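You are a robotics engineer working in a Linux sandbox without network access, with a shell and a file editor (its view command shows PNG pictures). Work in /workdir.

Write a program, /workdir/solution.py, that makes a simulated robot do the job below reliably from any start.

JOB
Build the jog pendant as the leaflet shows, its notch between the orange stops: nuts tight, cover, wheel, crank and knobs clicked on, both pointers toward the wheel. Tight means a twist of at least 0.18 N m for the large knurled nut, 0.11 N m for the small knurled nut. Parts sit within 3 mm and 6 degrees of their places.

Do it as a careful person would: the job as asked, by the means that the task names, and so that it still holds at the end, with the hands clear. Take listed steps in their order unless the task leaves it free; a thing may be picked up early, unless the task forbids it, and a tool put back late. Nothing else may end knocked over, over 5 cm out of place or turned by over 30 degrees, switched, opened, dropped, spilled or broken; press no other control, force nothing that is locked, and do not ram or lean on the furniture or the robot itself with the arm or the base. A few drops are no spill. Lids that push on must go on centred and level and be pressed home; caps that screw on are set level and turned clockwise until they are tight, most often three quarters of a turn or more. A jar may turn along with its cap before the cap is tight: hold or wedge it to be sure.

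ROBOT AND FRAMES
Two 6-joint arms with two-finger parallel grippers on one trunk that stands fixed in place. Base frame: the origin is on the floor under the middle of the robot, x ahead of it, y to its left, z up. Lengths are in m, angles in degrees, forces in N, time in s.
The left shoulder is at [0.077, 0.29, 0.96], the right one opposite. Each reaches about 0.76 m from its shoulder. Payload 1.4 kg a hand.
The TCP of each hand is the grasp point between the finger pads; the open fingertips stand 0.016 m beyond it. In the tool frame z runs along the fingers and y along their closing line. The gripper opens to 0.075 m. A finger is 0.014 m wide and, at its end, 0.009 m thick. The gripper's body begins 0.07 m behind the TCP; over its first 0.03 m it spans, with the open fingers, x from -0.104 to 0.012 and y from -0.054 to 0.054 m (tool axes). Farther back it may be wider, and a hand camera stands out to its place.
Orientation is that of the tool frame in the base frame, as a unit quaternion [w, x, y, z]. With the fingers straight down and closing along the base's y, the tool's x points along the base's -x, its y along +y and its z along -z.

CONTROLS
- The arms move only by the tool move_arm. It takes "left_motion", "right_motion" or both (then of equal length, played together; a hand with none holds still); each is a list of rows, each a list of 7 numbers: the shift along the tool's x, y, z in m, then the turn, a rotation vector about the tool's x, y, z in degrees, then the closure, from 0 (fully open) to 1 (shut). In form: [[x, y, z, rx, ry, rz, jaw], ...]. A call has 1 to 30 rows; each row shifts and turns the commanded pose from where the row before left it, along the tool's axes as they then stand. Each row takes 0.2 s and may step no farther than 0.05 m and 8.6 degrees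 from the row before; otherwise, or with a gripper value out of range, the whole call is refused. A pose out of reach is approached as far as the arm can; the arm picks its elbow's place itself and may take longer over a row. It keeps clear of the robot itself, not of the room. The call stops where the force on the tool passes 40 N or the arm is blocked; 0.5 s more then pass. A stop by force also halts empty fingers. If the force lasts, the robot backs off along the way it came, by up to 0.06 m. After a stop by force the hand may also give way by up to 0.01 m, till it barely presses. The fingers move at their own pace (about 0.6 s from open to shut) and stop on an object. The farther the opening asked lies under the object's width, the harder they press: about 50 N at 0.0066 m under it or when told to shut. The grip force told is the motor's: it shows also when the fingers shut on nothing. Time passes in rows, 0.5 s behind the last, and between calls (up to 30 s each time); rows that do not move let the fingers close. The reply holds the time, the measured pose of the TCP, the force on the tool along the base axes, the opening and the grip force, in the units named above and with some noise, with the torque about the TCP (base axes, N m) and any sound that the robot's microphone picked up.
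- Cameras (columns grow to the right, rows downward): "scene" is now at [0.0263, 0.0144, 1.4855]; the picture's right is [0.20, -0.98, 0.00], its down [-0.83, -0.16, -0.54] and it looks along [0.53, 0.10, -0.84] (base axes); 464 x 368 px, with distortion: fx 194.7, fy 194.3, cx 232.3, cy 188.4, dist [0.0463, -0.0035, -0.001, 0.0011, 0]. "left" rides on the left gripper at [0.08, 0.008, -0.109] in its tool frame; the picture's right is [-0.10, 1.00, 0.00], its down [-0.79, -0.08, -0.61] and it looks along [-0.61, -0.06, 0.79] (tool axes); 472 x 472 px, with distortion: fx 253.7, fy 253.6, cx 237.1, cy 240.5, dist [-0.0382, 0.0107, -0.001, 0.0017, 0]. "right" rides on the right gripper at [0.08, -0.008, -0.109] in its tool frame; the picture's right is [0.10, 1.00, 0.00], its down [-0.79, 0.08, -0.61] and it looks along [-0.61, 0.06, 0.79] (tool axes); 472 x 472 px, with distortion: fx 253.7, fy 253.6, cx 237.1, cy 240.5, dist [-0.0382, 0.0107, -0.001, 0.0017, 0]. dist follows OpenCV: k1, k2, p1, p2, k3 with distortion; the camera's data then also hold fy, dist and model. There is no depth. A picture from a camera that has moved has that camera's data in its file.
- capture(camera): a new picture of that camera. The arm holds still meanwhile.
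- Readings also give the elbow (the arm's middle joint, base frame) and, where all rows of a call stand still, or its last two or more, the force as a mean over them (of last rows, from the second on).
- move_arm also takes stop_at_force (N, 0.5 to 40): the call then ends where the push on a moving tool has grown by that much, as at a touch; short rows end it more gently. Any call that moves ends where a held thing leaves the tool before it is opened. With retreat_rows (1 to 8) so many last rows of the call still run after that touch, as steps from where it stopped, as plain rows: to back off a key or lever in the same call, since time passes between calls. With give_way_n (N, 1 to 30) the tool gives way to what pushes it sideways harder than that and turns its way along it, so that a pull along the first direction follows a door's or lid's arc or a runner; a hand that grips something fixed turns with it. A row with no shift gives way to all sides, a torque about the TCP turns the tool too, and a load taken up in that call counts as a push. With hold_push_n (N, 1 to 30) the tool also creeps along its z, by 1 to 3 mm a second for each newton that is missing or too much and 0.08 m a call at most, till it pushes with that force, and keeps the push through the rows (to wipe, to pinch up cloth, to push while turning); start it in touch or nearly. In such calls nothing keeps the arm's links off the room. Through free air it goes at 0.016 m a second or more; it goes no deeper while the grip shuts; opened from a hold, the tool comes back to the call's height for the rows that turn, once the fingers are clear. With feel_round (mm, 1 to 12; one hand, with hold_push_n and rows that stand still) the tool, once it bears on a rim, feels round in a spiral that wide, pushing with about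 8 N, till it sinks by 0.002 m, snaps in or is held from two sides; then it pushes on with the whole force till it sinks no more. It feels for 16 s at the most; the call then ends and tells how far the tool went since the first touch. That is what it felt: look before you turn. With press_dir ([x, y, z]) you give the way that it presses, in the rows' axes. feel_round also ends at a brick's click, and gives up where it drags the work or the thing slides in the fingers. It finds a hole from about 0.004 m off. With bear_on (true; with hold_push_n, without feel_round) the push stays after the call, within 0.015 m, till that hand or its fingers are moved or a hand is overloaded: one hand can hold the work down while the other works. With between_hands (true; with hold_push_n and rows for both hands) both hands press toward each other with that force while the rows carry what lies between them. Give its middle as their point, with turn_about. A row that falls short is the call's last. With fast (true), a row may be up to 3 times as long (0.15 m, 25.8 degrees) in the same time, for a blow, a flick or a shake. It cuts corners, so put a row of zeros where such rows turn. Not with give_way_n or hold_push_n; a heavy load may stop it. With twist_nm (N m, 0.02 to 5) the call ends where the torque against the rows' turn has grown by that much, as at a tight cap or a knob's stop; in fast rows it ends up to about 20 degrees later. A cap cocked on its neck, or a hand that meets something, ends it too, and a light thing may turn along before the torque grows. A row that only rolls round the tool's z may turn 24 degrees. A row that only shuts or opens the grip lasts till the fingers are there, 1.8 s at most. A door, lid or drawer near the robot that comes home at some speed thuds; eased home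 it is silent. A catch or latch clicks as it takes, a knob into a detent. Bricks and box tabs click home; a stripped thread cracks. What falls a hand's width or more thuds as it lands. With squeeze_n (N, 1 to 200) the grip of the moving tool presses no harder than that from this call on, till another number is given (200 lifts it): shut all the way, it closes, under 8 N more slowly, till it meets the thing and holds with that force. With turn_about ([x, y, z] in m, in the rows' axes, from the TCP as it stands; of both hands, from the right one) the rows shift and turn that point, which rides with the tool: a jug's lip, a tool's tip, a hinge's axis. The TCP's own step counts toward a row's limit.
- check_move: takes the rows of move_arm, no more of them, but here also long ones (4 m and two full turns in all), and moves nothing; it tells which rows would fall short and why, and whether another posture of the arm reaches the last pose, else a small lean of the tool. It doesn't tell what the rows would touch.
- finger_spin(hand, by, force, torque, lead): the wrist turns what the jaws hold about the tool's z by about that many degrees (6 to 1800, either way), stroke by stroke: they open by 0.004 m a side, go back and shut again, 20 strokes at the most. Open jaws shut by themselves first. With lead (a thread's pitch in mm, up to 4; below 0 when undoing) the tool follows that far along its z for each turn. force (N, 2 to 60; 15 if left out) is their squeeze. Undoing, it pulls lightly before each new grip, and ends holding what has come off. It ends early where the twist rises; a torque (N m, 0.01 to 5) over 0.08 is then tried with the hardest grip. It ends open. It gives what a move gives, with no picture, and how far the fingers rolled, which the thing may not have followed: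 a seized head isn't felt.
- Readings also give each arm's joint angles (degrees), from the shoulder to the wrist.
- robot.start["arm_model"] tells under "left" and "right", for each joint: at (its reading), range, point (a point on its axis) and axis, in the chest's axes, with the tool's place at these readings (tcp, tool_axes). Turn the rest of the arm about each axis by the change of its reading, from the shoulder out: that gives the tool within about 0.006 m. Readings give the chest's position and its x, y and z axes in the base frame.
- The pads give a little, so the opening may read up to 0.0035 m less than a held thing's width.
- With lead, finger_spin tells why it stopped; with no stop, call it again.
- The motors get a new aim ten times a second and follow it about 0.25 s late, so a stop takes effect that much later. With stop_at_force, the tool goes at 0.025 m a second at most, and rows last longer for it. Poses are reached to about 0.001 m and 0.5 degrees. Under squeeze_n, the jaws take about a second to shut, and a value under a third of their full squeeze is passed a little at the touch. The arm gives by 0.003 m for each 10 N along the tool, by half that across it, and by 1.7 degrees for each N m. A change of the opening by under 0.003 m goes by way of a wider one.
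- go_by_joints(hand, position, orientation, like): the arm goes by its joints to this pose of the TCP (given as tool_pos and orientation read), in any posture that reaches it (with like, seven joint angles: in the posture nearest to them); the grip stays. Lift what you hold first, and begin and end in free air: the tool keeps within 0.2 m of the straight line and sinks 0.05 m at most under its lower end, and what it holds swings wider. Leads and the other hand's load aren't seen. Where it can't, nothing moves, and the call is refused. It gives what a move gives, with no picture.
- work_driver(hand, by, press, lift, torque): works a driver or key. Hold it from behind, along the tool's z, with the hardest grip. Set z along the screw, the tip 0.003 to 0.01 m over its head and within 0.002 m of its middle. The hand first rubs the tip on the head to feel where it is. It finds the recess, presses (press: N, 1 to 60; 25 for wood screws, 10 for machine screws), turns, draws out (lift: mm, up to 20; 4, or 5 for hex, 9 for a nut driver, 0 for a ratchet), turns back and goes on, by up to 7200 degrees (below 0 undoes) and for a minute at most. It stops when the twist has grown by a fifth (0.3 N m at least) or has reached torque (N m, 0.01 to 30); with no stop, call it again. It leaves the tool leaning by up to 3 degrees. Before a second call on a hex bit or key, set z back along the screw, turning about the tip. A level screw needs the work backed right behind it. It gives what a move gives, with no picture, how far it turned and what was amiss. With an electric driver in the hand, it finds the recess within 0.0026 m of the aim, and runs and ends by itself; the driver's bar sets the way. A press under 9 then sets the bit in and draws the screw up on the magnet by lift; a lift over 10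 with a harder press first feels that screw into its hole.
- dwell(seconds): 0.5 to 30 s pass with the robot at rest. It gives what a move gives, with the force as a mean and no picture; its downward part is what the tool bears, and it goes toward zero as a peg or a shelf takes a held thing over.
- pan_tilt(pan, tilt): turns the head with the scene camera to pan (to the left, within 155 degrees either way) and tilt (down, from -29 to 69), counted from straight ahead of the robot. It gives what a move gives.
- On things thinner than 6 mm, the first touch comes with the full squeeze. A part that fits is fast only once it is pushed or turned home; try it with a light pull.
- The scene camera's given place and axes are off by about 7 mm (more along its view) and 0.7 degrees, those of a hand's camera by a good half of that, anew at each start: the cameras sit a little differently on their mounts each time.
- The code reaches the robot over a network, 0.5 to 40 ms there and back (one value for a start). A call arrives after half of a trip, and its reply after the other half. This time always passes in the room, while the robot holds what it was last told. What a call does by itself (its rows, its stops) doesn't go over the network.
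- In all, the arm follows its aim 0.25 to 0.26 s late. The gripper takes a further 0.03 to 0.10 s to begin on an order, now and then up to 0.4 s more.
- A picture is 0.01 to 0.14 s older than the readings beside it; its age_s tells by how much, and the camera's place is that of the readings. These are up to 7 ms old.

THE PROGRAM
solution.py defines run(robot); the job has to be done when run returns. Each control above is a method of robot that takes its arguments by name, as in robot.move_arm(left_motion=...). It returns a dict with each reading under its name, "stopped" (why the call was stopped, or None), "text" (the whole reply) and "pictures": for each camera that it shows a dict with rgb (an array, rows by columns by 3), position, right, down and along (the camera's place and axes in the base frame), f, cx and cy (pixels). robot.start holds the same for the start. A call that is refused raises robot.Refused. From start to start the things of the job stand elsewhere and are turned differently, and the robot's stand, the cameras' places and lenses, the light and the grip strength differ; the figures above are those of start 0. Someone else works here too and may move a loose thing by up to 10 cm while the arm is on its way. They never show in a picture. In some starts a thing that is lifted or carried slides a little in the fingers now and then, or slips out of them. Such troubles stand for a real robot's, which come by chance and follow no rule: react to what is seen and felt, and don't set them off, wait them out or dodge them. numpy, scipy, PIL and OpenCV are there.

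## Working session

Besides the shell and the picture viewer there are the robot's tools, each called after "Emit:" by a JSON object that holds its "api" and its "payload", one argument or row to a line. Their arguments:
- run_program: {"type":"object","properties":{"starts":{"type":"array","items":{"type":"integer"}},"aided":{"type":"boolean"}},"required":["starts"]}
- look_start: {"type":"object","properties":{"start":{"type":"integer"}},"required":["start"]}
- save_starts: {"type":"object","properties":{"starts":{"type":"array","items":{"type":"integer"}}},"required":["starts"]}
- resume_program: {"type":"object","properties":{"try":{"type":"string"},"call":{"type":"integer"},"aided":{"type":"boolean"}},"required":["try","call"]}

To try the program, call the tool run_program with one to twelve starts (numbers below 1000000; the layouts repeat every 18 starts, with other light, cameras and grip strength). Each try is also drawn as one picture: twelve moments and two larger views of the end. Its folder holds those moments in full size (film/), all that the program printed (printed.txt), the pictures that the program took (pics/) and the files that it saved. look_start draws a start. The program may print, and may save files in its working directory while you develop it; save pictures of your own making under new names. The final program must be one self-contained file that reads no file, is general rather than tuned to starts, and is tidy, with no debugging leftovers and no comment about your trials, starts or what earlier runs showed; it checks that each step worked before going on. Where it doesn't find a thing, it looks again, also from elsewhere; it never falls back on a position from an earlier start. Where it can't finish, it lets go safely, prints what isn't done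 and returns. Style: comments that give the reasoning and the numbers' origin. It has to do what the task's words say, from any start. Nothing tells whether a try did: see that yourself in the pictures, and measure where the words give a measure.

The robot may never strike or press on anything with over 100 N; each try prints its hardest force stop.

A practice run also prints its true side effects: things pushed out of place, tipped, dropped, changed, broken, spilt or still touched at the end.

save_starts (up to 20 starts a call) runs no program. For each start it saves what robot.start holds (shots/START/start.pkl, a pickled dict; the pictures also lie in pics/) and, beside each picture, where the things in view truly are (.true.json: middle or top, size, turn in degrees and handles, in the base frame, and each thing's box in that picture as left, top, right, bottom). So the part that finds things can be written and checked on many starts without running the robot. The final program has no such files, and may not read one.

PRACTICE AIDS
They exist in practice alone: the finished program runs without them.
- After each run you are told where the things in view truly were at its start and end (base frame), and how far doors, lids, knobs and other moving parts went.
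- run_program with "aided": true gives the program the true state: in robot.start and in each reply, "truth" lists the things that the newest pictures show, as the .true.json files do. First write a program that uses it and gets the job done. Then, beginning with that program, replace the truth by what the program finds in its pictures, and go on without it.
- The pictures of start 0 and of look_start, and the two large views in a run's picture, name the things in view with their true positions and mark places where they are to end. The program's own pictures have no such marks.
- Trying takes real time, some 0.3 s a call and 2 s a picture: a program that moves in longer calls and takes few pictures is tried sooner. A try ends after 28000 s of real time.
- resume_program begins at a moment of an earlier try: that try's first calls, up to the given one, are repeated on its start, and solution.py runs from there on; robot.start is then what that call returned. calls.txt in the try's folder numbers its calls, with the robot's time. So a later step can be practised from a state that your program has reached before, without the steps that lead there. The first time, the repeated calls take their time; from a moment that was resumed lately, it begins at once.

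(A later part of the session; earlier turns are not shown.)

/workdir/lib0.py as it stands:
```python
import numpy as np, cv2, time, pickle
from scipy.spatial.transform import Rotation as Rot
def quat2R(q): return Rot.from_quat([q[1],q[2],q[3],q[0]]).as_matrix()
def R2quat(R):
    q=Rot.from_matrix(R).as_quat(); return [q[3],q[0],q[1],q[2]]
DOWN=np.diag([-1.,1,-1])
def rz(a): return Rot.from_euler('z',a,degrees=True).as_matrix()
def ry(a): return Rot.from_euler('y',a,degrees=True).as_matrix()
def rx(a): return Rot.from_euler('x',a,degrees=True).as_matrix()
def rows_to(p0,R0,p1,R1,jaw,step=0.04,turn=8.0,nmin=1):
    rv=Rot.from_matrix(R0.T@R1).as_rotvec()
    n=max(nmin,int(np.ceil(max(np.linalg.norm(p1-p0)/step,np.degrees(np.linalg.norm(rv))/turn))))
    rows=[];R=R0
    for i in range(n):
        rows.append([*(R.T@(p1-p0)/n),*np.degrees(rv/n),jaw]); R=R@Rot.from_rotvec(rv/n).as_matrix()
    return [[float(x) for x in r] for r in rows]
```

Emit:
{"api": "run_program", "payload": {
  "starts": [0],
  "aided": true
}}

```text
start 0: the program ran to its end; ended at 14 s after 18 calls; force stops 0; side effects: none; picture: runs/004_start0/film.png
truly, at the start (base frame, m): back shell middle [0.497, 0.197, 0.749], turned -94.0 degrees; circuit board middle [0.616, 0.274, 0.749], turned 23.0 degrees; round encoder middle [0.598, 0.035, 0.763], turned -24.0 degrees; rotary switch middle [0.663, 0.052, 0.76], turned -23.0 degrees; rotary switch middle [0.478, 0.364, 0.76], turned -60.0 degrees; cable gland middle [0.423, 0.379, 0.747], turned 69.0 degrees; scale ring middle [0.393, -0.11, 0.745], turned -97.0 degrees; front cover middle [0.448, -0.022, 0.746], turned -87.0 degrees; large knurled nut middle [0.429, -0.113, 0.748], turned 62.0 degrees;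 hand wheel middle [0.513, -0.101, 0.747], turned -82.0 degrees; small knurled nut middle [0.462, -0.16, 0.744], turned -20.0 degrees; small knurled nut middle [0.533, -0.179, 0.744], turned -121.0 degrees; selector knob middle [0.561, -0.014, 0.748], turned -85.0 degrees; selector knob middle [0.661, 0.006, 0.748], turned -90.0 degrees; assembly cradle middle [0.45, 0.08, 0.752], turned -90.0 degrees; handwheel pendant middle [0.46, -0.668, 1.022], turned -94.0 degrees
truly, at the end (base frame, m): back shell middle [0.497, 0.197, 0.749], turned -94.0 degrees; circuit board middle [0.616, 0.274, 0.749], turned 23.0 degrees; round encoder middle [0.598, 0.035, 0.763], turned -24.0 degrees; rotary switch middle [0.663, 0.052, 0.76], turned -23.0 degrees; rotary switch middle [0.478, 0.364, 0.76], turned -60.0 degrees; cable gland middle [0.423, 0.379, 0.747], turned 69.0 degrees; scale ring middle [0.393, -0.11, 0.745], turned -97.0 degrees; front cover middle [0.448, -0.022, 0.746], turned -87.0 degrees; large knurled nut middle [0.429, -0.113, 0.748], turned 62.0 degrees; hand wheel middle [0.513, -0.101, 0.747], turned -82.0 degrees; small knurled nut middle [0.462, -0.16, 0.744], turned -20.0 degrees; small knurled nut middle [0.533, -0.179, 0.744], turned -121.0 degrees; selector knob middle [0.661, 0.006, 0.748], turned -90.0 degrees; assembly cradle middle [0.45, 0.08, 0.752], turned -90.0 degrees; leaflet middle [0.805, 0.1, 0.873], turned -87.0 degrees; board rest middle [0.425, 0.29, 0.748], turned -90.0 degrees
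['Refused', 'start']
go [0.3, 0.4, 0.96] err [-2.3  0.5 -1.9] [0.1 0.2 0.1] None [] [-1.7, -1.1, -1.3] 2.0 0.83
dict_keys(['stopped', 'text', 'time_s', 'left_tool_pos', 'left_orientation', 'left_contact_force', 'left_wrist_torque', 'left_opening', 'left_gripper_force', 'left_joint angles', 'left_elbow', 'right_tool_pos', 'right_orientation', 'right_contact_force', 'right_wrist_torque', 'right_opening', 'right_gripper_force', 'right_joint angles', 'right_elbow', "left joints allow a turn about the tool's z of", 'chest position', 'chest axes', 'head pan, tilt', 'truth', 'pictures'])
[0.2978, 0.4001, 0.9582] [-0.002, -0.001, 1.0, 0.002] 2.7
[0.2978, 0.4001, 0.9582] [-0.002, 0.0, 1.0, 0.001] 3.4
[0.2978, 0.4001, 0.9582] [-0.002, 0.0, 1.0, 0.001] 4.1
go [0.35, -0.2, 0.98] err [-2.1 -0.1  0.2] [ 0.  -0.6  0.1] None [] [-1.0, -1.2, -0.3] 6.3 0.83
go [0.62, -0.05, 0.98] err [-0.3  1.6 -1.2] [ 0.2  0.5 -0.2] None [] [10.4, 4.8, 2.7] 8.4 0.82
0.6820950508117676
go [0.62, 0.07, 0.98] err [  0.9 -83.6  -0.3] [0.2 0.1 0.2] None [] [-1.8, -1.3, 0.8] 9.2 0.35
0.6567633152008057
go [0.62, 0.17, 0.98] err [  -0.3 -181.6   -0.2] [0.2 0.1 0.1] None [] [0.0, -0.9, -0.7] 10.1 0.38
0.4760618209838867
go [0.6, 0.17, 0.91] err [  16.8 -174.2   63.4] [0.1 0.1 0.2] None [] [-0.6, -0.7, 1.0] 10.8 0.4
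0.47545742988586426
go [0.6, 0.07, 0.91] err [  6.7 -43.4  33.2] [-0.1  0.5  0.2] None [] [1.6, 0.4, 0.1] 12.5 0.65
0.5514309406280518
go [0.6, -0.05, 0.91] err [ 0.6  1.7 -4.4] [-0.2 -0.1 -0.5] None [] [-8.3, -5.2, -1.6] 13.9 0.63
0.6694741249084473
dict_keys(['stopped', 'text', 'taken', 'truth', 'pictures'])
```

```bash
cd /workdir; ls runs/004_start0/pics; python3 -c "
import cv2,glob,numpy as np
f=sorted(glob.glob('runs/004_start0/pics/*right.png'))[1:]
ims=[cv2.imread(x)[::-1,::-1] for x in f]
cv2.imwrite('v/a.png',np.vstack([np.hstack(ims[:3]),np.hstack(ims[3:6])]))"
```

```text
000_left.json
000_left.png
000_right.json
000_right.png
000_scene.json
000_scene.png
005_scene.json
005_scene.png
008_right.json
008_right.png
011_right.json
011_right.png
013_right.json
013_right.png
015_right.json
015_right.png
017_right.json
017_right.png
019_right.json
019_right.png
```

View /workdir/v/a.png

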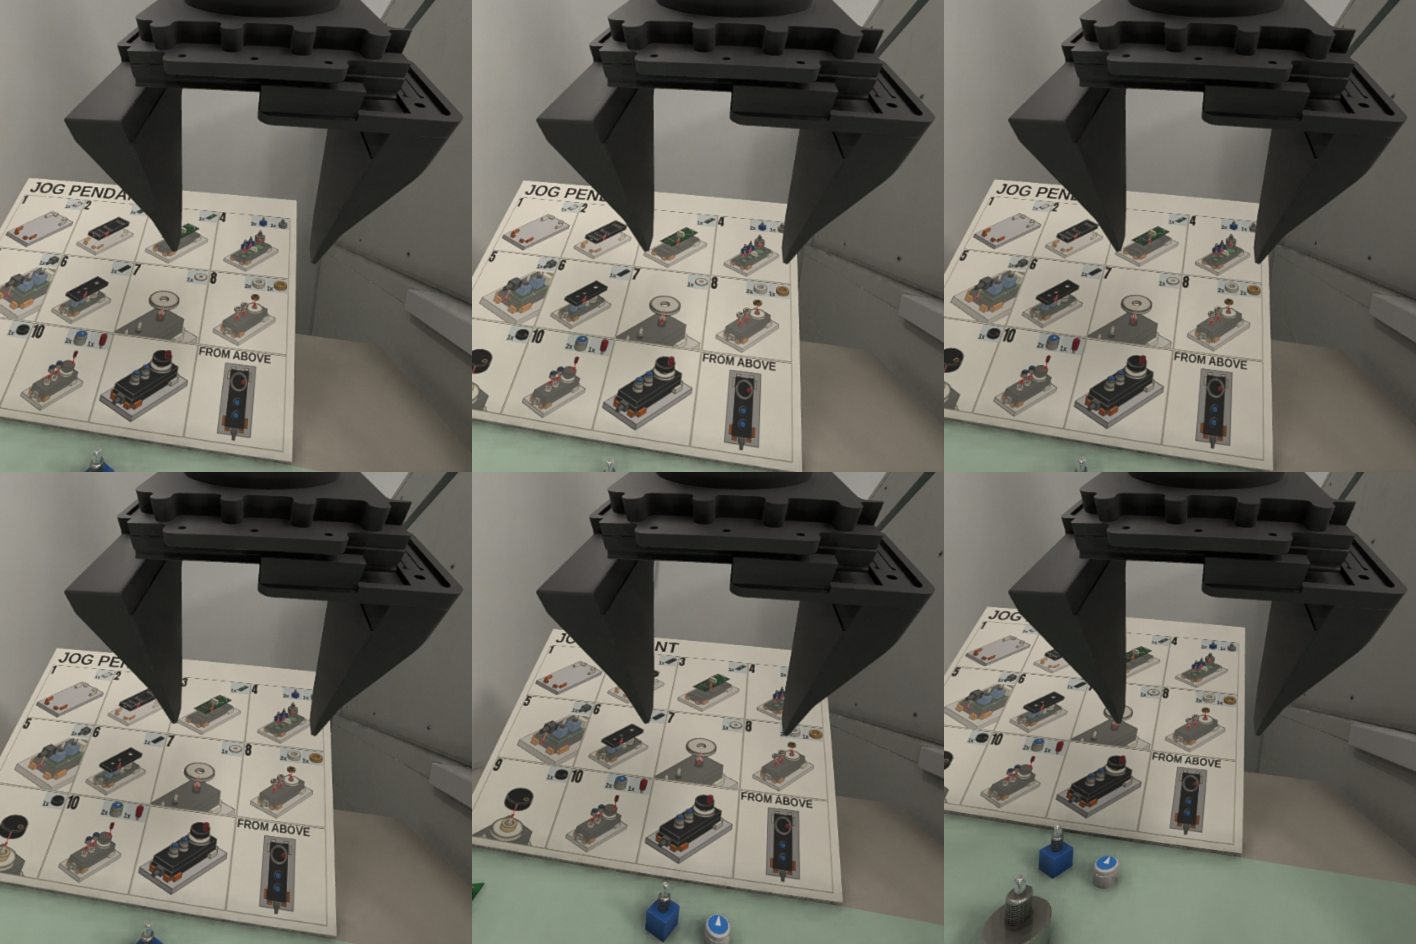

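```bash
cd /workdir; cat lib0.py > solution.py; cat >> solution.py <<'EOF'
def run(robot):
    st={'r':robot.start}
    def pose(h): return np.array(st['r'][h+'_tool_pos']),quat2R(st['r'][h+'_orientation'])
    def go(h,p,R,jaw=0):
        p0,R0=pose(h)
        rows=rows_to(p0,R0,np.array(p),R,jaw)
        r=robot.move_arm(**{h+'_motion':rows}); st['r']=r
        p1,R1=pose(h)
        print('go',p,'err',np.round((p1-p)*1000,1),r['stopped'],r[h+'_joint angles'])
        return r
    r=go('left',[0.45,0.2,0.90],DOWN)
    for d in [0.02,-0.02,0.02,-0.02,0.001,0.001,0.001,0.001,0.001,0.001,-0.001,-0.001,-0.001,-0.001,-0.001,-0.001]:
        r=robot.move_arm(left_motion=[[-d,0,0,0,0,0,0]]); print(d,r['left_tool_pos'],r['left_contact_force']); st['r']=r
    go('left',[0.6,0.2,0.98],ry(-70)@DOWN)
    for x,y,z in [(0.76,0.22,1.0),(0.76,0.11,1.0),(0.73,0.11,0.92),(0.73,0.22,0.92),(0.70,0.22,0.85),(0.70,0.11,0.85)]:
        go('left',[x,y,z],ry(-70)@DOWN)
        r=robot.capture(camera='left')
    print([t for t in r['truth'] if t['name']=='leaflet'])
    go('left',[0.55,0.3,0.98],ry(-50)@DOWN)
    go('left',[0.4,0.4,0.98],DOWN)
    go('right',[0.35,-0.2,0.98],DOWN)
    go('right',[0.6,-0.1,0.98],rz(15)@ry(-70)@DOWN)
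    for x,y,z in [(0.75,0.0,1.0),(0.72,0.0,0.92),(0.69,0.0,0.85)]:
        go('right',[x,y,z],rz(15)@ry(-70)@DOWN)
        r=robot.capture(camera='right')
EOF
```

```text
(no output)
```

Emit:
{"api": "run_program", "payload": {
  "starts": [0],
  "aided": true
}}

```text
start 0: the program ran to its end; ended at 36 s after 40 calls; force stops 0; side effects: none; picture: runs/005_start0/film.png
truly, at the start (base frame, m): back shell middle [0.497, 0.197, 0.749], turned -94.0 degrees; circuit board middle [0.616, 0.274, 0.749], turned 23.0 degrees; round encoder middle [0.598, 0.035, 0.763], turned -24.0 degrees; rotary switch middle [0.663, 0.052, 0.76], turned -23.0 degrees; rotary switch middle [0.478, 0.364, 0.76], turned -60.0 degrees; cable gland middle [0.423, 0.379, 0.747], turned 69.0 degrees; scale ring middle [0.393, -0.11, 0.745], turned -97.0 degrees; front cover middle [0.448, -0.022, 0.746], turned -87.0 degrees; large knurled nut middle [0.429, -0.113, 0.748], turned 62.0 degrees; hand wheel middle [0.513, -0.101, 0.747], turned -82.0 degrees; small knurled nut middle [0.462, -0.16, 0.744], turned -20.0 degrees; small knurled nut middle [0.533, -0.179, 0.744], turned -121.0 degrees; selector knob middle [0.561, -0.014, 0.748], turned -85.0 degrees; selector knob middle [0.661, 0.006, 0.748], turned -90.0 degrees; assembly cradle middle [0.45, 0.08, 0.752], turned -90.0 degrees; handwheel pendant middle [0.46, -0.668, 1.022], turned -94.0 degrees
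truly, at the end (base frame, m): back shell middle [0.497, 0.197, 0.749], turned -94.0 degrees; circuit board middle [0.616, 0.274, 0.749], turned 23.0 degrees; round encoder middle [0.598, 0.035, 0.763], turned -24.0 degrees; rotary switch middle [0.663, 0.052, 0.76], turned -23.0 degrees; rotary switch middle [0.478, 0.364, 0.76], turned -60.0 degrees; cable gland middle [0.423, 0.379, 0.747], turned 69.0 degrees; scale ring middle [0.393, -0.11, 0.745], turned -97.0 degrees; front cover middle [0.448, -0.022, 0.746], turned -87.0 degrees; large knurled nut middle [0.429, -0.113, 0.748], turned 62.0 degrees; hand wheel middle [0.513, -0.101, 0.747], turned -82.0 degrees; small knurled nut middle [0.462, -0.16, 0.744], turned -20.0 degrees; small knurled nut middle [0.533, -0.179, 0.744], turned -121.0 degrees; selector knob middle [0.561, -0.014, 0.748], turned -85.0 degrees; selector knob middle [0.661, 0.006, 0.748], turned -90.0 degrees; leaflet middle [0.805, 0.1, 0.873], turned -87.0 degrees; board rest middle [0.425, 0.29, 0.748], turned -90.0 degrees
go [0.45, 0.2, 0.9] err [-0.1 -2.1  0. ] None [13.3, 41.6, 0.0, 66.1, 72.4, 90.0, 13.4]
0.02 [0.4727, 0.1969, 0.902] [3.9, -1.5, -0.5]
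-0.02 [0.4505, 0.1995, 0.8984] [7.5, -0.5, 0.5]
0.02 [0.4712, 0.1969, 0.9016] [-9.8, 1.7, -1.9]
-0.02 [0.4517, 0.1986, 0.8977] [9.5, -2.1, 0.6]
0.001 [0.4517, 0.1993, 0.8999] [-6.6, 1.6, -0.4]
0.001 [0.453, 0.2001, 0.9006] [-6.2, 2.2, -0.7]
0.001 [0.4546, 0.1988, 0.9007] [5.8, -1.1, 0.9]
0.001 [0.4547, 0.1979, 0.9006] [0.0, 1.1, 0.5]
0.001 [0.455, 0.1982, 0.9008] [-2.3, -0.1, -0.1]
0.001 [0.457, 0.1991, 0.8985] [-2.9, 0.8, -0.7]
-0.001 [0.4573, 0.2, 0.8975] [4.1, -1.2, -0.2]
-0.001 [0.4536, 0.2, 0.8973] [-4.5, 0.5, -1.1]
-0.001 [0.4523, 0.2009, 0.8977] [2.2, -0.6, 0.3]
-0.001 [0.4519, 0.201, 0.8977] [2.3, -0.1, 0.3]
-0.001 [0.4505, 0.201, 0.8967] [2.9, -0.3, 0.3]
-0.001 [0.4509, 0.1986, 0.8965] [2.2, -0.3, 0.4]
go [0.6, 0.2, 0.98] err [0.8 0.3 8.3] None [14.1, 19.5, 0.0, 107.5, -17.2, 103.1, 5.0]
go [0.76, 0.22, 1.0] err [-4.8 -1.9 -8.8] None [8.5, 56.8, 0.0, 44.0, 9.9, 98.4, 3.1]
go [0.76, 0.11, 1.0] err [-0.5 36.1 -2.5] None [15.4, 69.6, 0.0, 17.8, 23.4, 104.0, 5.2]
go [0.73, 0.11, 0.92] err [ 1.6  1.8 -5.6] None [19.6, 60.1, 0.0, 55.1, -3.3, 108.6, 7.0]
go [0.73, 0.22, 0.92] err [ 1.  -0.9 -0.5] None [8.8, 51.7, 0.0, 70.6, -12.2, 98.5, 3.3]
go [0.7, 0.22, 0.85] err [ 2.7 -0.8 11.1] None [9.2, 51.9, 0.0, 86.1, -29.0, 98.6, 3.1]
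go [0.7, 0.11, 0.85] err [-2.9 -0.5 -0.4] None [20.9, 57.9, 0.0, 76.0, -22.8, 109.2, 7.1]
[{'name': 'leaflet', 'centre': [0.805, 0.1, 0.873], 'size': [0.42, 0.193, 0.265], 'yaw': -87.0, 'tilt': 0, 'foot_top_z': [0.74, 1.005]}]
go [0.55, 0.3, 0.98] err [-0.6  1.5 -6. ] None [0.1, 15.2, 0.0, 100.3, 15.2, 90.4, 0.2]
go [0.4, 0.4, 0.98] err [ 0.6 -2.4  4.3] None [-14.4, 28.0, 0.0, 68.5, 83.1, 89.6, -14.4]
go [0.35, -0.2, 0.98] err [-0.7 -1.4  1.1] None [16.5, 16.6, 0.0, 85.2, 78.1, 90.0, 16.5]
go [0.6, -0.1, 0.98] err [-1.   0.4  3.1] None [22.2, 24.6, 0.0, 100.8, -15.3, 97.1, 2.7]
go [0.75, 0.0, 1.0] err [-27.  -19.1  -3.4] None [24.9, 69.0, 0.0, 19.7, 21.2, 99.4, 3.5]
go [0.72, 0.0, 0.92] err [-1.1  0.7  1.7] None [26.9, 67.8, 0.0, 38.9, 3.8, 101.1, 4.0]
go [0.69, 0.0, 0.85] err [ -1.1  -3.1 -14.3] None [27.8, 65.7, 0.0, 62.5, -16.5, 101.9, 4.4]
```

```bash
cd /workdir; cat > leaf.py <<'EOF'
import cv2,glob,numpy as np,json
f=sorted(glob.glob('runs/005_start0/pics/0[1-9]*.png'))
print(f)
ims=[cv2.imread(x)[::-1,::-1][200:] for x in f]
m=np.vstack([np.hstack(ims[0:3]),np.hstack(ims[3:6]),np.hstack(ims[6:9])])
cv2.imwrite('v/a.png',cv2.resize(m,None,fx=1.4,fy=1.4,interpolation=cv2.INTER_CUBIC))
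EOF
python3 leaf.py
```

```text
['runs/005_start0/pics/023_left.png', 'runs/005_start0/pics/025_left.png', 'runs/005_start0/pics/027_left.png', 'runs/005_start0/pics/030_left.png', 'runs/005_start0/pics/032_left.png', 'runs/005_start0/pics/034_left.png', 'runs/005_start0/pics/042_right.png', 'runs/005_start0/pics/044_right.png', 'runs/005_start0/pics/046_right.png']
```

View /workdir/v/a.png

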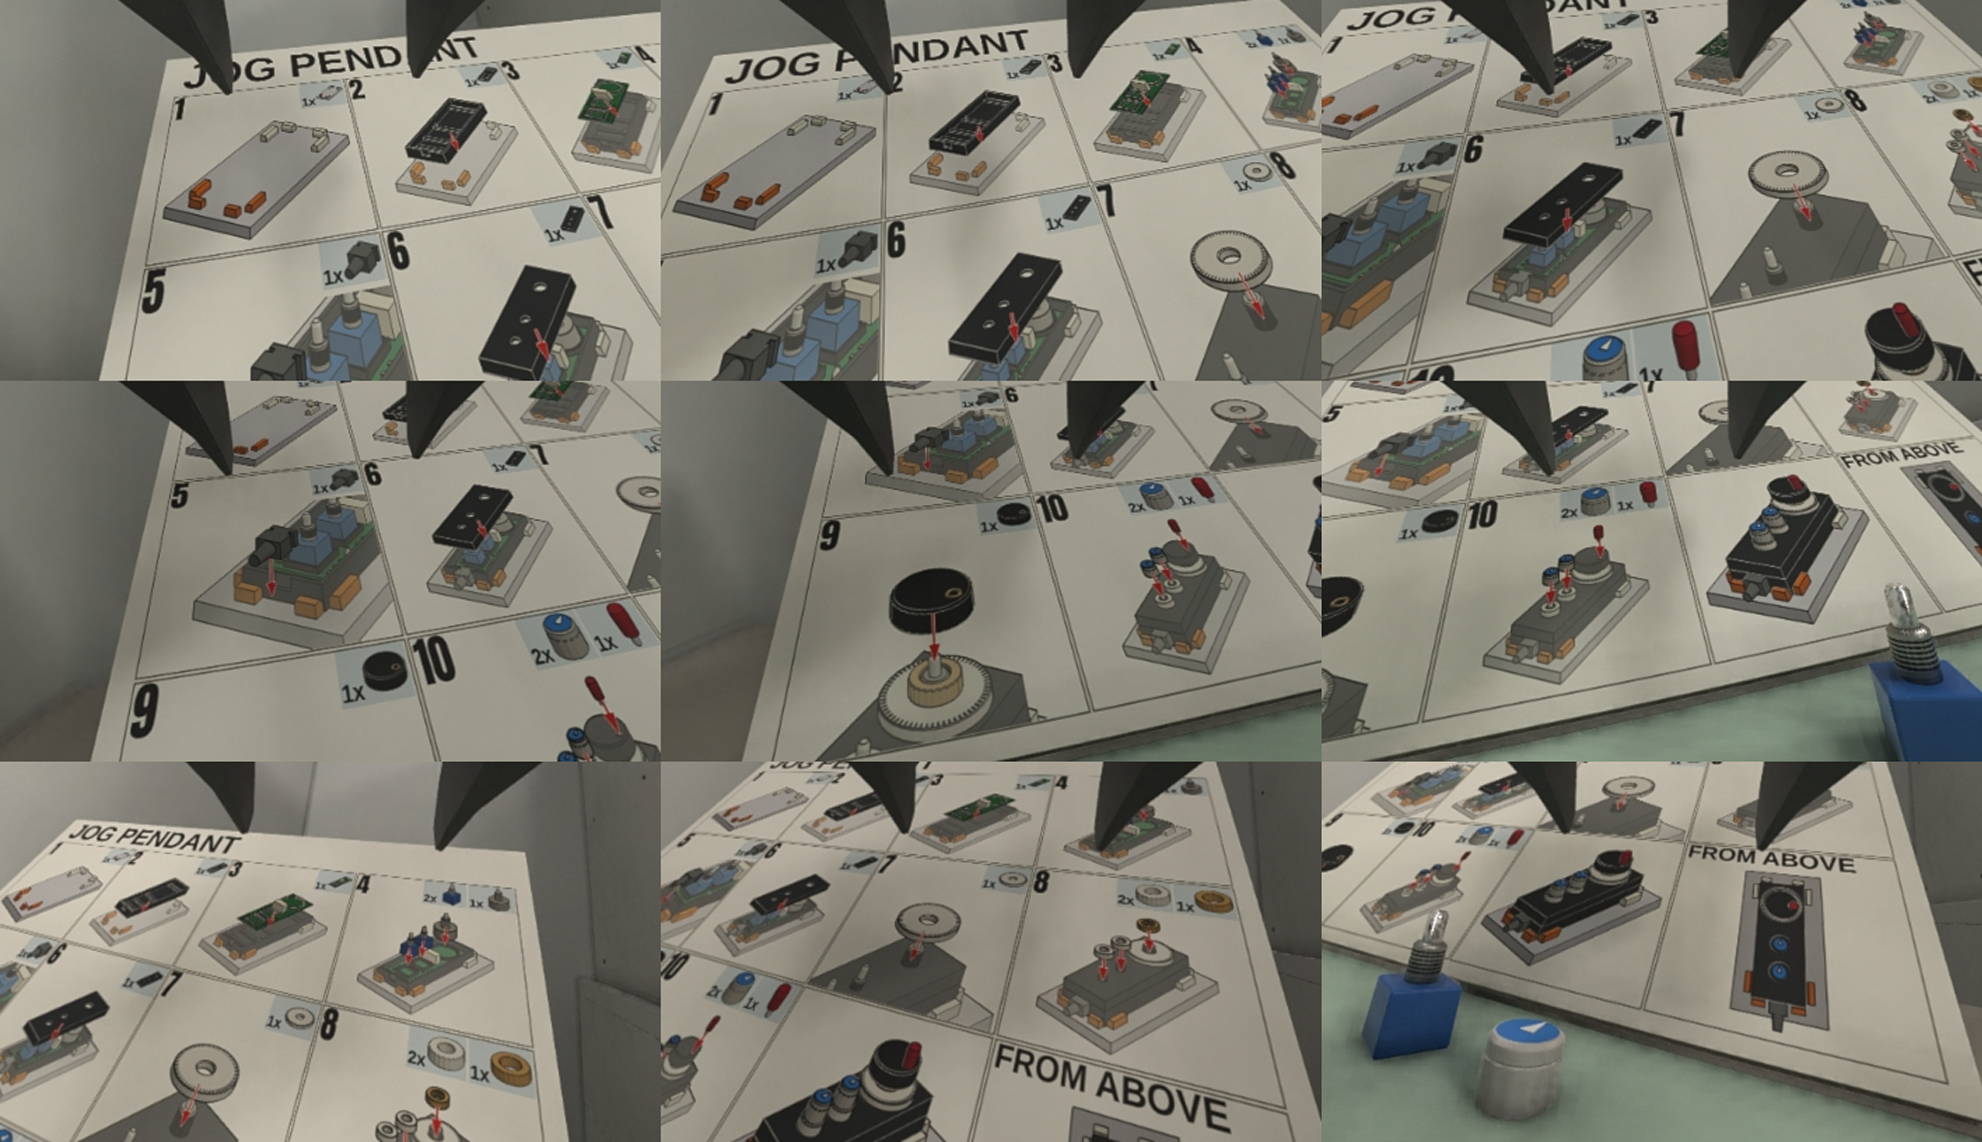

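```bash
cd /workdir
cat >> lib0.py <<'EOF'

def axis_rot(a,ang):
    K=np.array([[0,-a[2],a[1]],[a[2],0,-a[0]],[-a[1],a[0],0]])
    return np.eye(3)+np.sin(ang)*K+(1-np.cos(ang))*K@K
class Kin:
    def __init__(s,m,chest):
        k=[0,1,3,4,5,6]
        s.at=np.array(m['at'])[k]; s.rng=np.array(m['range'])[k]; s.pt=np.array(m['point'])[k]+chest
        s.ax=np.array(m['axis'])[k]; s.ax/=np.linalg.norm(s.ax,axis=1)[:,None]
        s.tcp=np.array(m['tcp'])+chest; s.R=Rot.from_matrix(np.array(m['tool_axes']).T).as_matrix()
    def fk(s,q,jac=False):
        R=np.eye(3);t=np.zeros(3);A=[];P=[]
        for i in range(6):
            A.append(R@s.ax[i]);P.append(R@s.pt[i]+t)
            Ri=axis_rot(s.ax[i],np.radians(q[i]-s.at[i]))
            t=t+R@(s.pt[i]-Ri@s.pt[i]);R=R@Ri
        p=R@s.tcp+t;Rt=R@s.R
        if not jac: return p,Rt
        A=np.array(A);P=np.array(P)
        return p,Rt,np.vstack([np.cross(A,p-P).T,A.T])
    def ik(s,p,R,q0=None,margin=2):
        q=np.array(s.at if q0 is None else q0,float)
        for it in range(60):
            pp,RR,J=s.fk(q,True)
            e=np.r_[p-pp,0.3*Rot.from_matrix(R@RR.T).as_rotvec()]
            if np.linalg.norm(e)<2e-4: return q
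            J[3:]*=0.3
            dq=np.degrees(np.linalg.solve(J.T@J+1e-5*np.eye(6),J.T@e))
            q=np.clip(q+dq*min(1,25/np.abs(dq).max()),s.rng[:,0]+margin,s.rng[:,1]-margin)
        return None
class Dev:
    def __init__(s,robot):
        s.robot=robot;s.r=robot.start;s.shots=[]
        s.kin={h:Kin(robot.start['arm_model'][h],np.array(robot.start['chest position'])) for h in('left','right')}
        s.jaw={'left':0,'right':0}
        s.truth={}
        s.note(robot.start)
    def note(s,r):
        s.last_truth=r.get('truth',[])
    def pose(s,h): return np.array(s.r[h+'_tool_pos']),quat2R(s.r[h+'_orientation'])
    def q(s,h): return np.array(s.r[h+'_joint angles'])[[0,1,3,4,5,6]]
    def move(s,h,rows,**k):
        for i in range(0,len(rows),30):
            s.r=s.robot.move_arm(**{h+'_motion':rows[i:i+30]},**k)
            if s.r['stopped']: print('stopped',s.r['stopped']);break
        return s.r
    def go(s,h,p,R,jaw=None,**k):
        if jaw is not None: s.jaw[h]=jaw
        p0,R0=s.pose(h)
        return s.move(h,rows_to(p0,R0,np.array(p,float),R,s.jaw[h]),**k)
    def snap(s,h,tag=''):
        r=s.robot.capture(camera=h); s.note(r)
        s.shots.append(dict(tag=tag,hand=h,pic=r['pictures'][h],read={k:v for k,v in s.r.items() if k not in('pictures','truth','text')},truth=r.get('truth')))
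        return r['pictures'][h]
    def save(s):
        pickle.dump(dict(shots=s.shots,arm_model=s.robot.start['arm_model'],chest=s.robot.start['chest position']),open('shots.pkl','wb'))
CAM={'left':np.array([0.08,0.008,-0.109]),'right':np.array([0.08,-0.008,-0.109])}
def view_pose(h,target,az,tilt,dist,off=12):
    R=rz(az)@ry(-tilt)@DOWN
    ray=R@np.array([-np.sin(np.radians(off)),0,np.cos(np.radians(off))])
    return np.array(target)-dist*ray-R@CAM[h],R
EOF
cat lib0.py > solution.py; cat >> solution.py <<'EOF'
def run(robot):
    d=Dev(robot)
    d.go('left',[0.3,0.45,0.96],DOWN)
    d.go('right',[0.3,-0.4,0.96],DOWN)
    d.snap('scene')
    T=d.last_truth
    print([(t['name'],t['centre']) for t in T if t['name'] in('crank handle','ring peg','crank block')])
    for h in('left','right'):
        for t in T:
            if 'yaw' not in t or t['name'] in('leaflet','handwheel pendant'): continue
            c=np.array(t['centre'])
            if (h=='left')!=(c[1]>0.06 and t['name']!='selector knob'): continue
            big=max(t['size'])>0.1
            for az,tilt,dist in ([(-70,35,0.135),(0,35,0.15),(70,35,0.135),(0,0,0.17)] if big else [(-50,40,0.10),(50,40,0.10),(0,10,0.15)]):
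                a=az+(-15 if h=='left' else 20)
                p,R=view_pose(h,c,a,tilt,dist,off=20 if big else 10)
                if p[2]<0.805: p[2]=0.805
                if d.kin[h].ik(p,R,d.q(h)) is None: print('no',t['name'],az);continue
                p0,R0=d.pose(h)
                d.go(h,[p0[0],p0[1],0.86],R0); d.go(h,[p[0],p[1],0.86],R); d.go(h,p,R)
                d.snap(h,t['name'])
        p0,R0=d.pose(h);d.go(h,[p0[0],p0[1],0.9],R0)
        d.go(h,[0.3,0.45 if h=='left' else -0.4,0.96],DOWN)
    d.save()
EOF
```

```text
(no output)
```

Emit:
{"api": "run_program", "payload": {
  "starts": [1],
  "aided": true
}}

```text
start 1: the program ran to its end; ended at 207 s after 179 calls; force stops 1, the hardest at 40 N; side effects: none; picture: runs/006_start1/film.png
truly, at the start (base frame, m): back shell middle [0.447, 0.16, 0.749], turned -92.0 degrees; circuit board middle [0.407, 0.379, 0.749], turned -96.0 degrees; round encoder middle [0.577, 0.355, 0.763], turned 45.0 degrees; rotary switch middle [0.516, 0.251, 0.76], turned -25.0 degrees; rotary switch middle [0.615, 0.25, 0.76], turned 113.0 degrees; cable gland middle [0.586, 0.181, 0.747], turned 9.0 degrees; scale ring middle [0.377, -0.298, 0.75], turned -162.0 degrees; front cover middle [0.419, -0.071, 0.746], turned -89.0 degrees; large knurled nut middle [0.534, -0.072, 0.744], turned 126.0 degrees; hand wheel middle [0.544, -0.162, 0.747], turned -93.0 degrees; crank handle middle [0.438, -0.229, 0.753], turned -153.0 degrees; small knurled nut middle [0.48, -0.251, 0.744], turned -54.0 degrees; small knurled nut middle [0.437, -0.143, 0.744], turned 173.0 degrees; selector knob middle [0.595, -0.041, 0.748], turned -173.0 degrees; selector knob middle [0.485, -0.147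, 0.748], turned 54.0 degrees; assembly cradle middle [0.45, 0.03, 0.752], turned -90.0 degrees
truly, at the end (base frame, m): back shell middle [0.447, 0.16, 0.749], turned -92.0 degrees; circuit board middle [0.407, 0.379, 0.749], turned -96.0 degrees; round encoder middle [0.577, 0.355, 0.763], turned 45.0 degrees; rotary switch middle [0.516, 0.251, 0.76], turned -25.0 degrees; rotary switch middle [0.56, 0.26, 0.76], turned 114.0 degrees; cable gland middle [0.586, 0.181, 0.747], turned 9.0 degrees; scale ring middle [0.377, -0.298, 0.75], turned -162.0 degrees; front cover middle [0.419, -0.071, 0.746], turned -89.0 degrees; large knurled nut middle [0.534, -0.072, 0.744], turned 126.0 degrees; hand wheel middle [0.544, -0.162, 0.747], turned -93.0 degrees; crank handle middle [0.438, -0.229, 0.753], turned -153.0 degrees; small knurled nut middle [0.48, -0.251, 0.744], turned -54.0 degrees; small knurled nut middle [0.437, -0.143, 0.744], turned 173.0 degrees; selector knob middle [0.595, -0.041, 0.748], turned -173.0 degrees; selector knob middle [0.485, -0.147, 0.748], turned 54.0 degrees; board rest middle [0.425, 0.24, 0.748], turned -90.0 degrees
stopped stopped in row 10 (left hand): the arm was blocked (forearm on something outside); the commanded pose is now the measured one
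[('crank handle', [0.438, -0.229, 0.753]), ('crank block', [0.375, -0.254, 0.747])]
stopped stopped in row 3 (left hand): the force on the tool passed its limit at 40 N (the readings are from after the stop); the commanded pose is now the measured one
no round encoder 0
no rotary switch 0
no cable gland 0
stopped stopped in row 1 (left hand): the arm was blocked (forearm on something outside); the commanded pose is now the measured one
no large knurled nut 0
no hand wheel 0
no selector knob -50
no selector knob 50
no selector knob 0
```

```bash
cd /workdir; head -8 runs/006_start1/calls.txt; grep -n -i stop runs/006_start1/calls.txt; ls runs/006_start1; cat > sheet.py <<'EOF'
import pickle,sys,cv2,numpy as np
def load(run): return pickle.load(open(f'runs/{run}/shots.pkl','rb'))
def sheet(ims,cols,out='v/a.png',scale=1):
    h=max(i.shape[0] for i in ims);w=max(i.shape[1] for i in ims)
    ims=[np.pad(i,((0,h-i.shape[0]),(0,w-i.shape[1]),(0,0))) for i in ims]
    while len(ims)%cols: ims.append(np.zeros_like(ims[0]))
    m=np.vstack([np.hstack(ims[i:i+cols]) for i in range(0,len(ims),cols)])
    if scale!=1: m=cv2.resize(m,None,fx=scale,fy=scale,interpolation=cv2.INTER_CUBIC)
    cv2.imwrite(out,np.ascontiguousarray(m[...,::-1]))
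def gam(im,g=0.6): return (255*(im/255.)**g).astype(np.uint8)
EOF
python3 -c "
from sheet import *
D=load('006_start1')
for i,s in enumerate(D['shots']): print(i,s['tag'],s['hand'],end='; ')
S=D['shots']
sheet([gam(s['pic']['rgb'][:280][::-1,::-1]) for s in S if s['tag'] in('back shell','circuit board')],3,scale=1.4)
"
```

```text
1 2.8 s move_arm
2 4.5 s move_arm
3 4.5 s capture
4 5.7 s move_arm
5 8.4 s move_arm
6 9.5 s move_arm
7 9.5 s capture
8 10.6 s move_arm
calls.txt
film
film.png
pics
printed.txt
shots.pkl
solution.py
0  scene; 1 back shell left; 2 back shell left; 3 back shell left; 4 back shell left; 5 circuit board left; 6 circuit board left; 7 circuit board left; 8 circuit board left; 9 round encoder left; 10 round encoder left; 11 rotary switch left; 12 rotary switch left; 13 rotary switch left; 14 rotary switch left; 15 rotary switch left; 16 cable gland left; 17 cable gland left; 18 scale ring right; 19 scale ring right; 20 scale ring right; 21 front cover right; 22 front cover right; 23 front cover right; 24 front cover right; 25 large knurled nut right; 26 large knurled nut right; 27 hand wheel right; 28 hand wheel right; 29 crank handle right; 30 crank handle right; 31 crank handle right; 32 small knurled nut right; 33 small knurled nut right; 34 small knurled nut right; 35 small knurled nut right; 36 small knurled nut right; 37 small knurled nut right; 38 selector knob right; 39 selector knob right; 40 selector knob right; 41 crank block right; 42 crank block right; 43 crank block right; 
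```

View /workdir/runs/006_start1/film.png

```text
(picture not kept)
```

View /workdir/v/a.png

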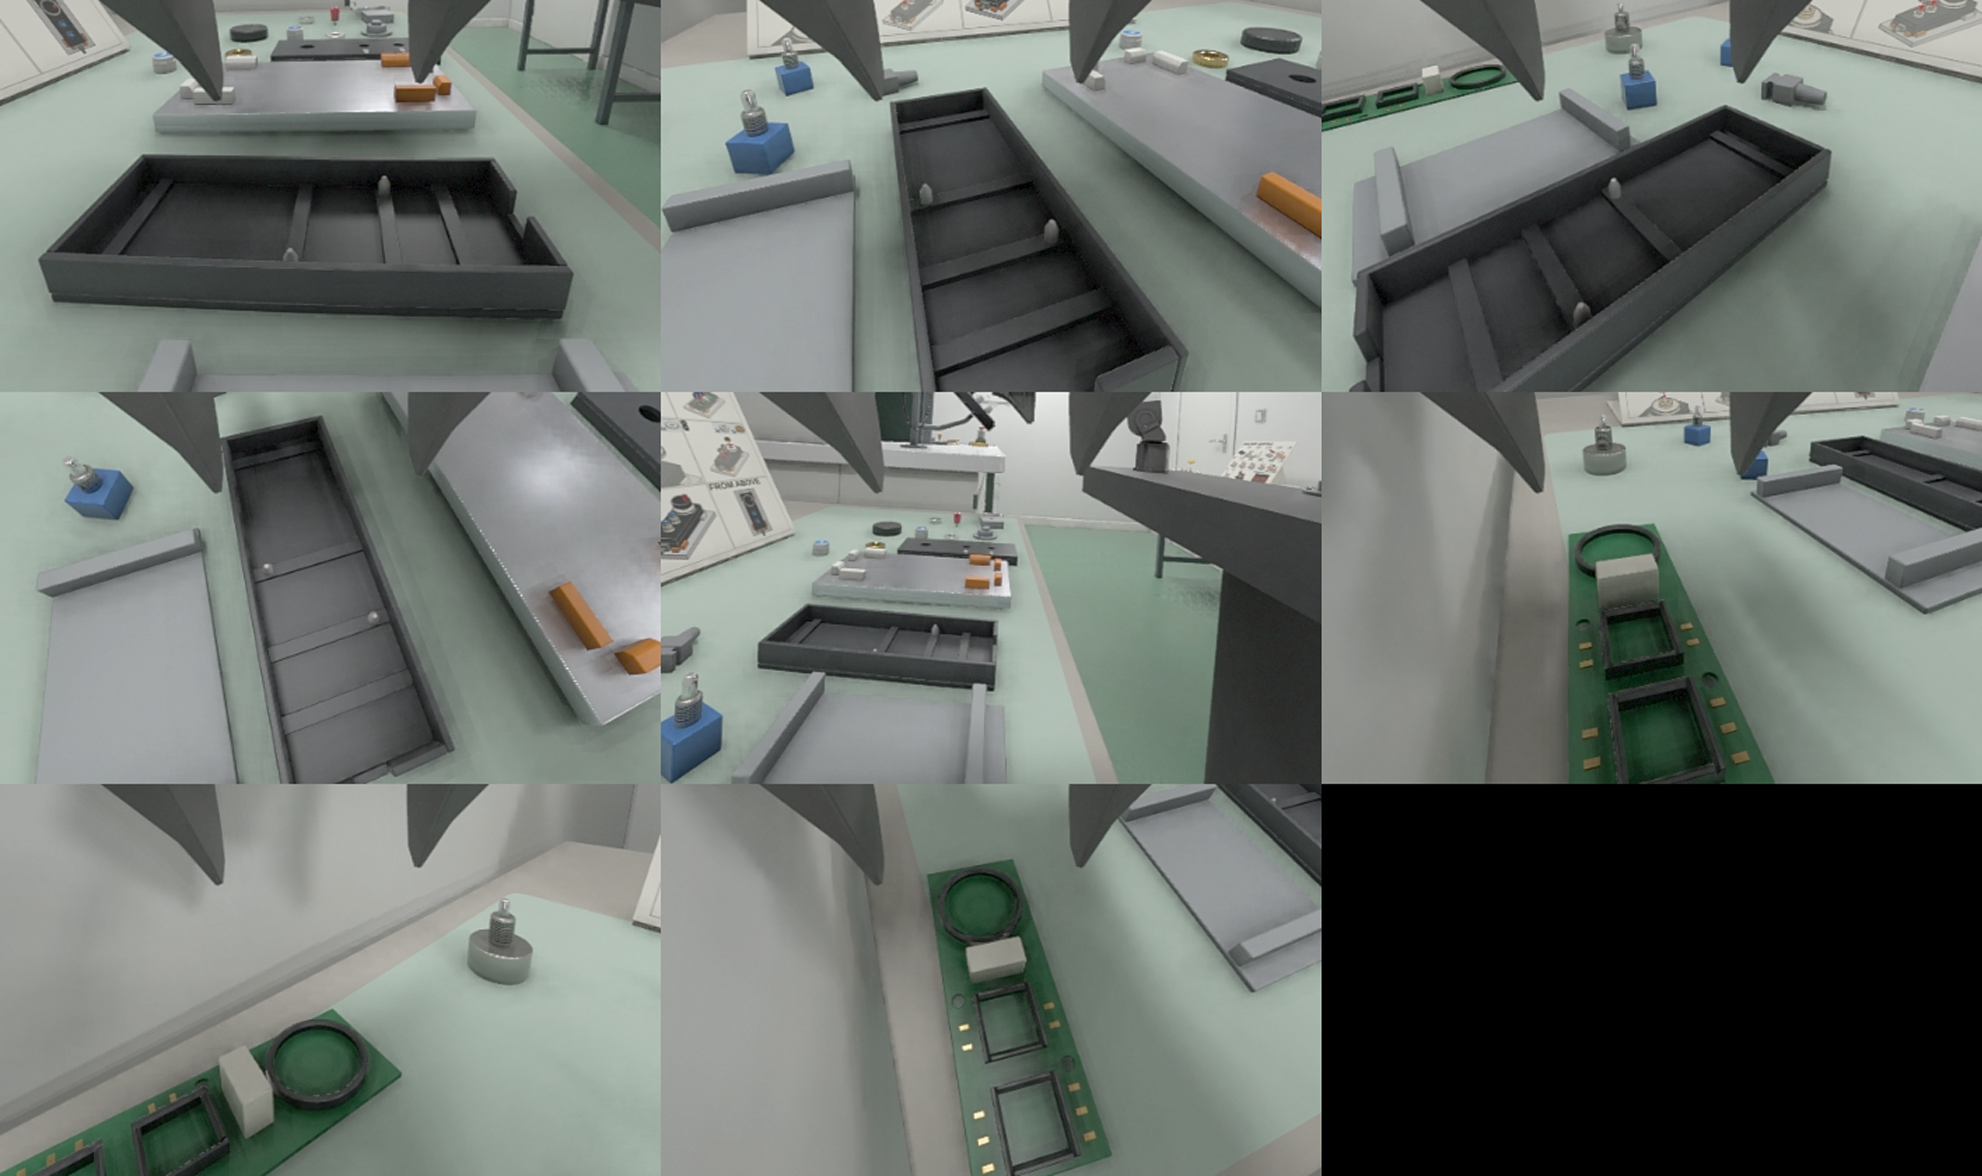

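```bash
cd /workdir; python3 -c "
from sheet import *
D=load('006_start1')
S=D['shots']
sheet([gam(S[i]['pic']['rgb'][:200,130:350][::-1,::-1],0.7) for i in (9,10,11,12,13,16,17,18,19,20,25,26,27,28,29,30,31,32,34,38,39,40,41,43)],6,scale=1.5)
sheet([gam(S[i]['pic']['rgb'][:260][::-1,::-1]) for i in (21,22,23,24)],2,out='v/b.png',scale=1.5)
"
```

```text
(no output)
```

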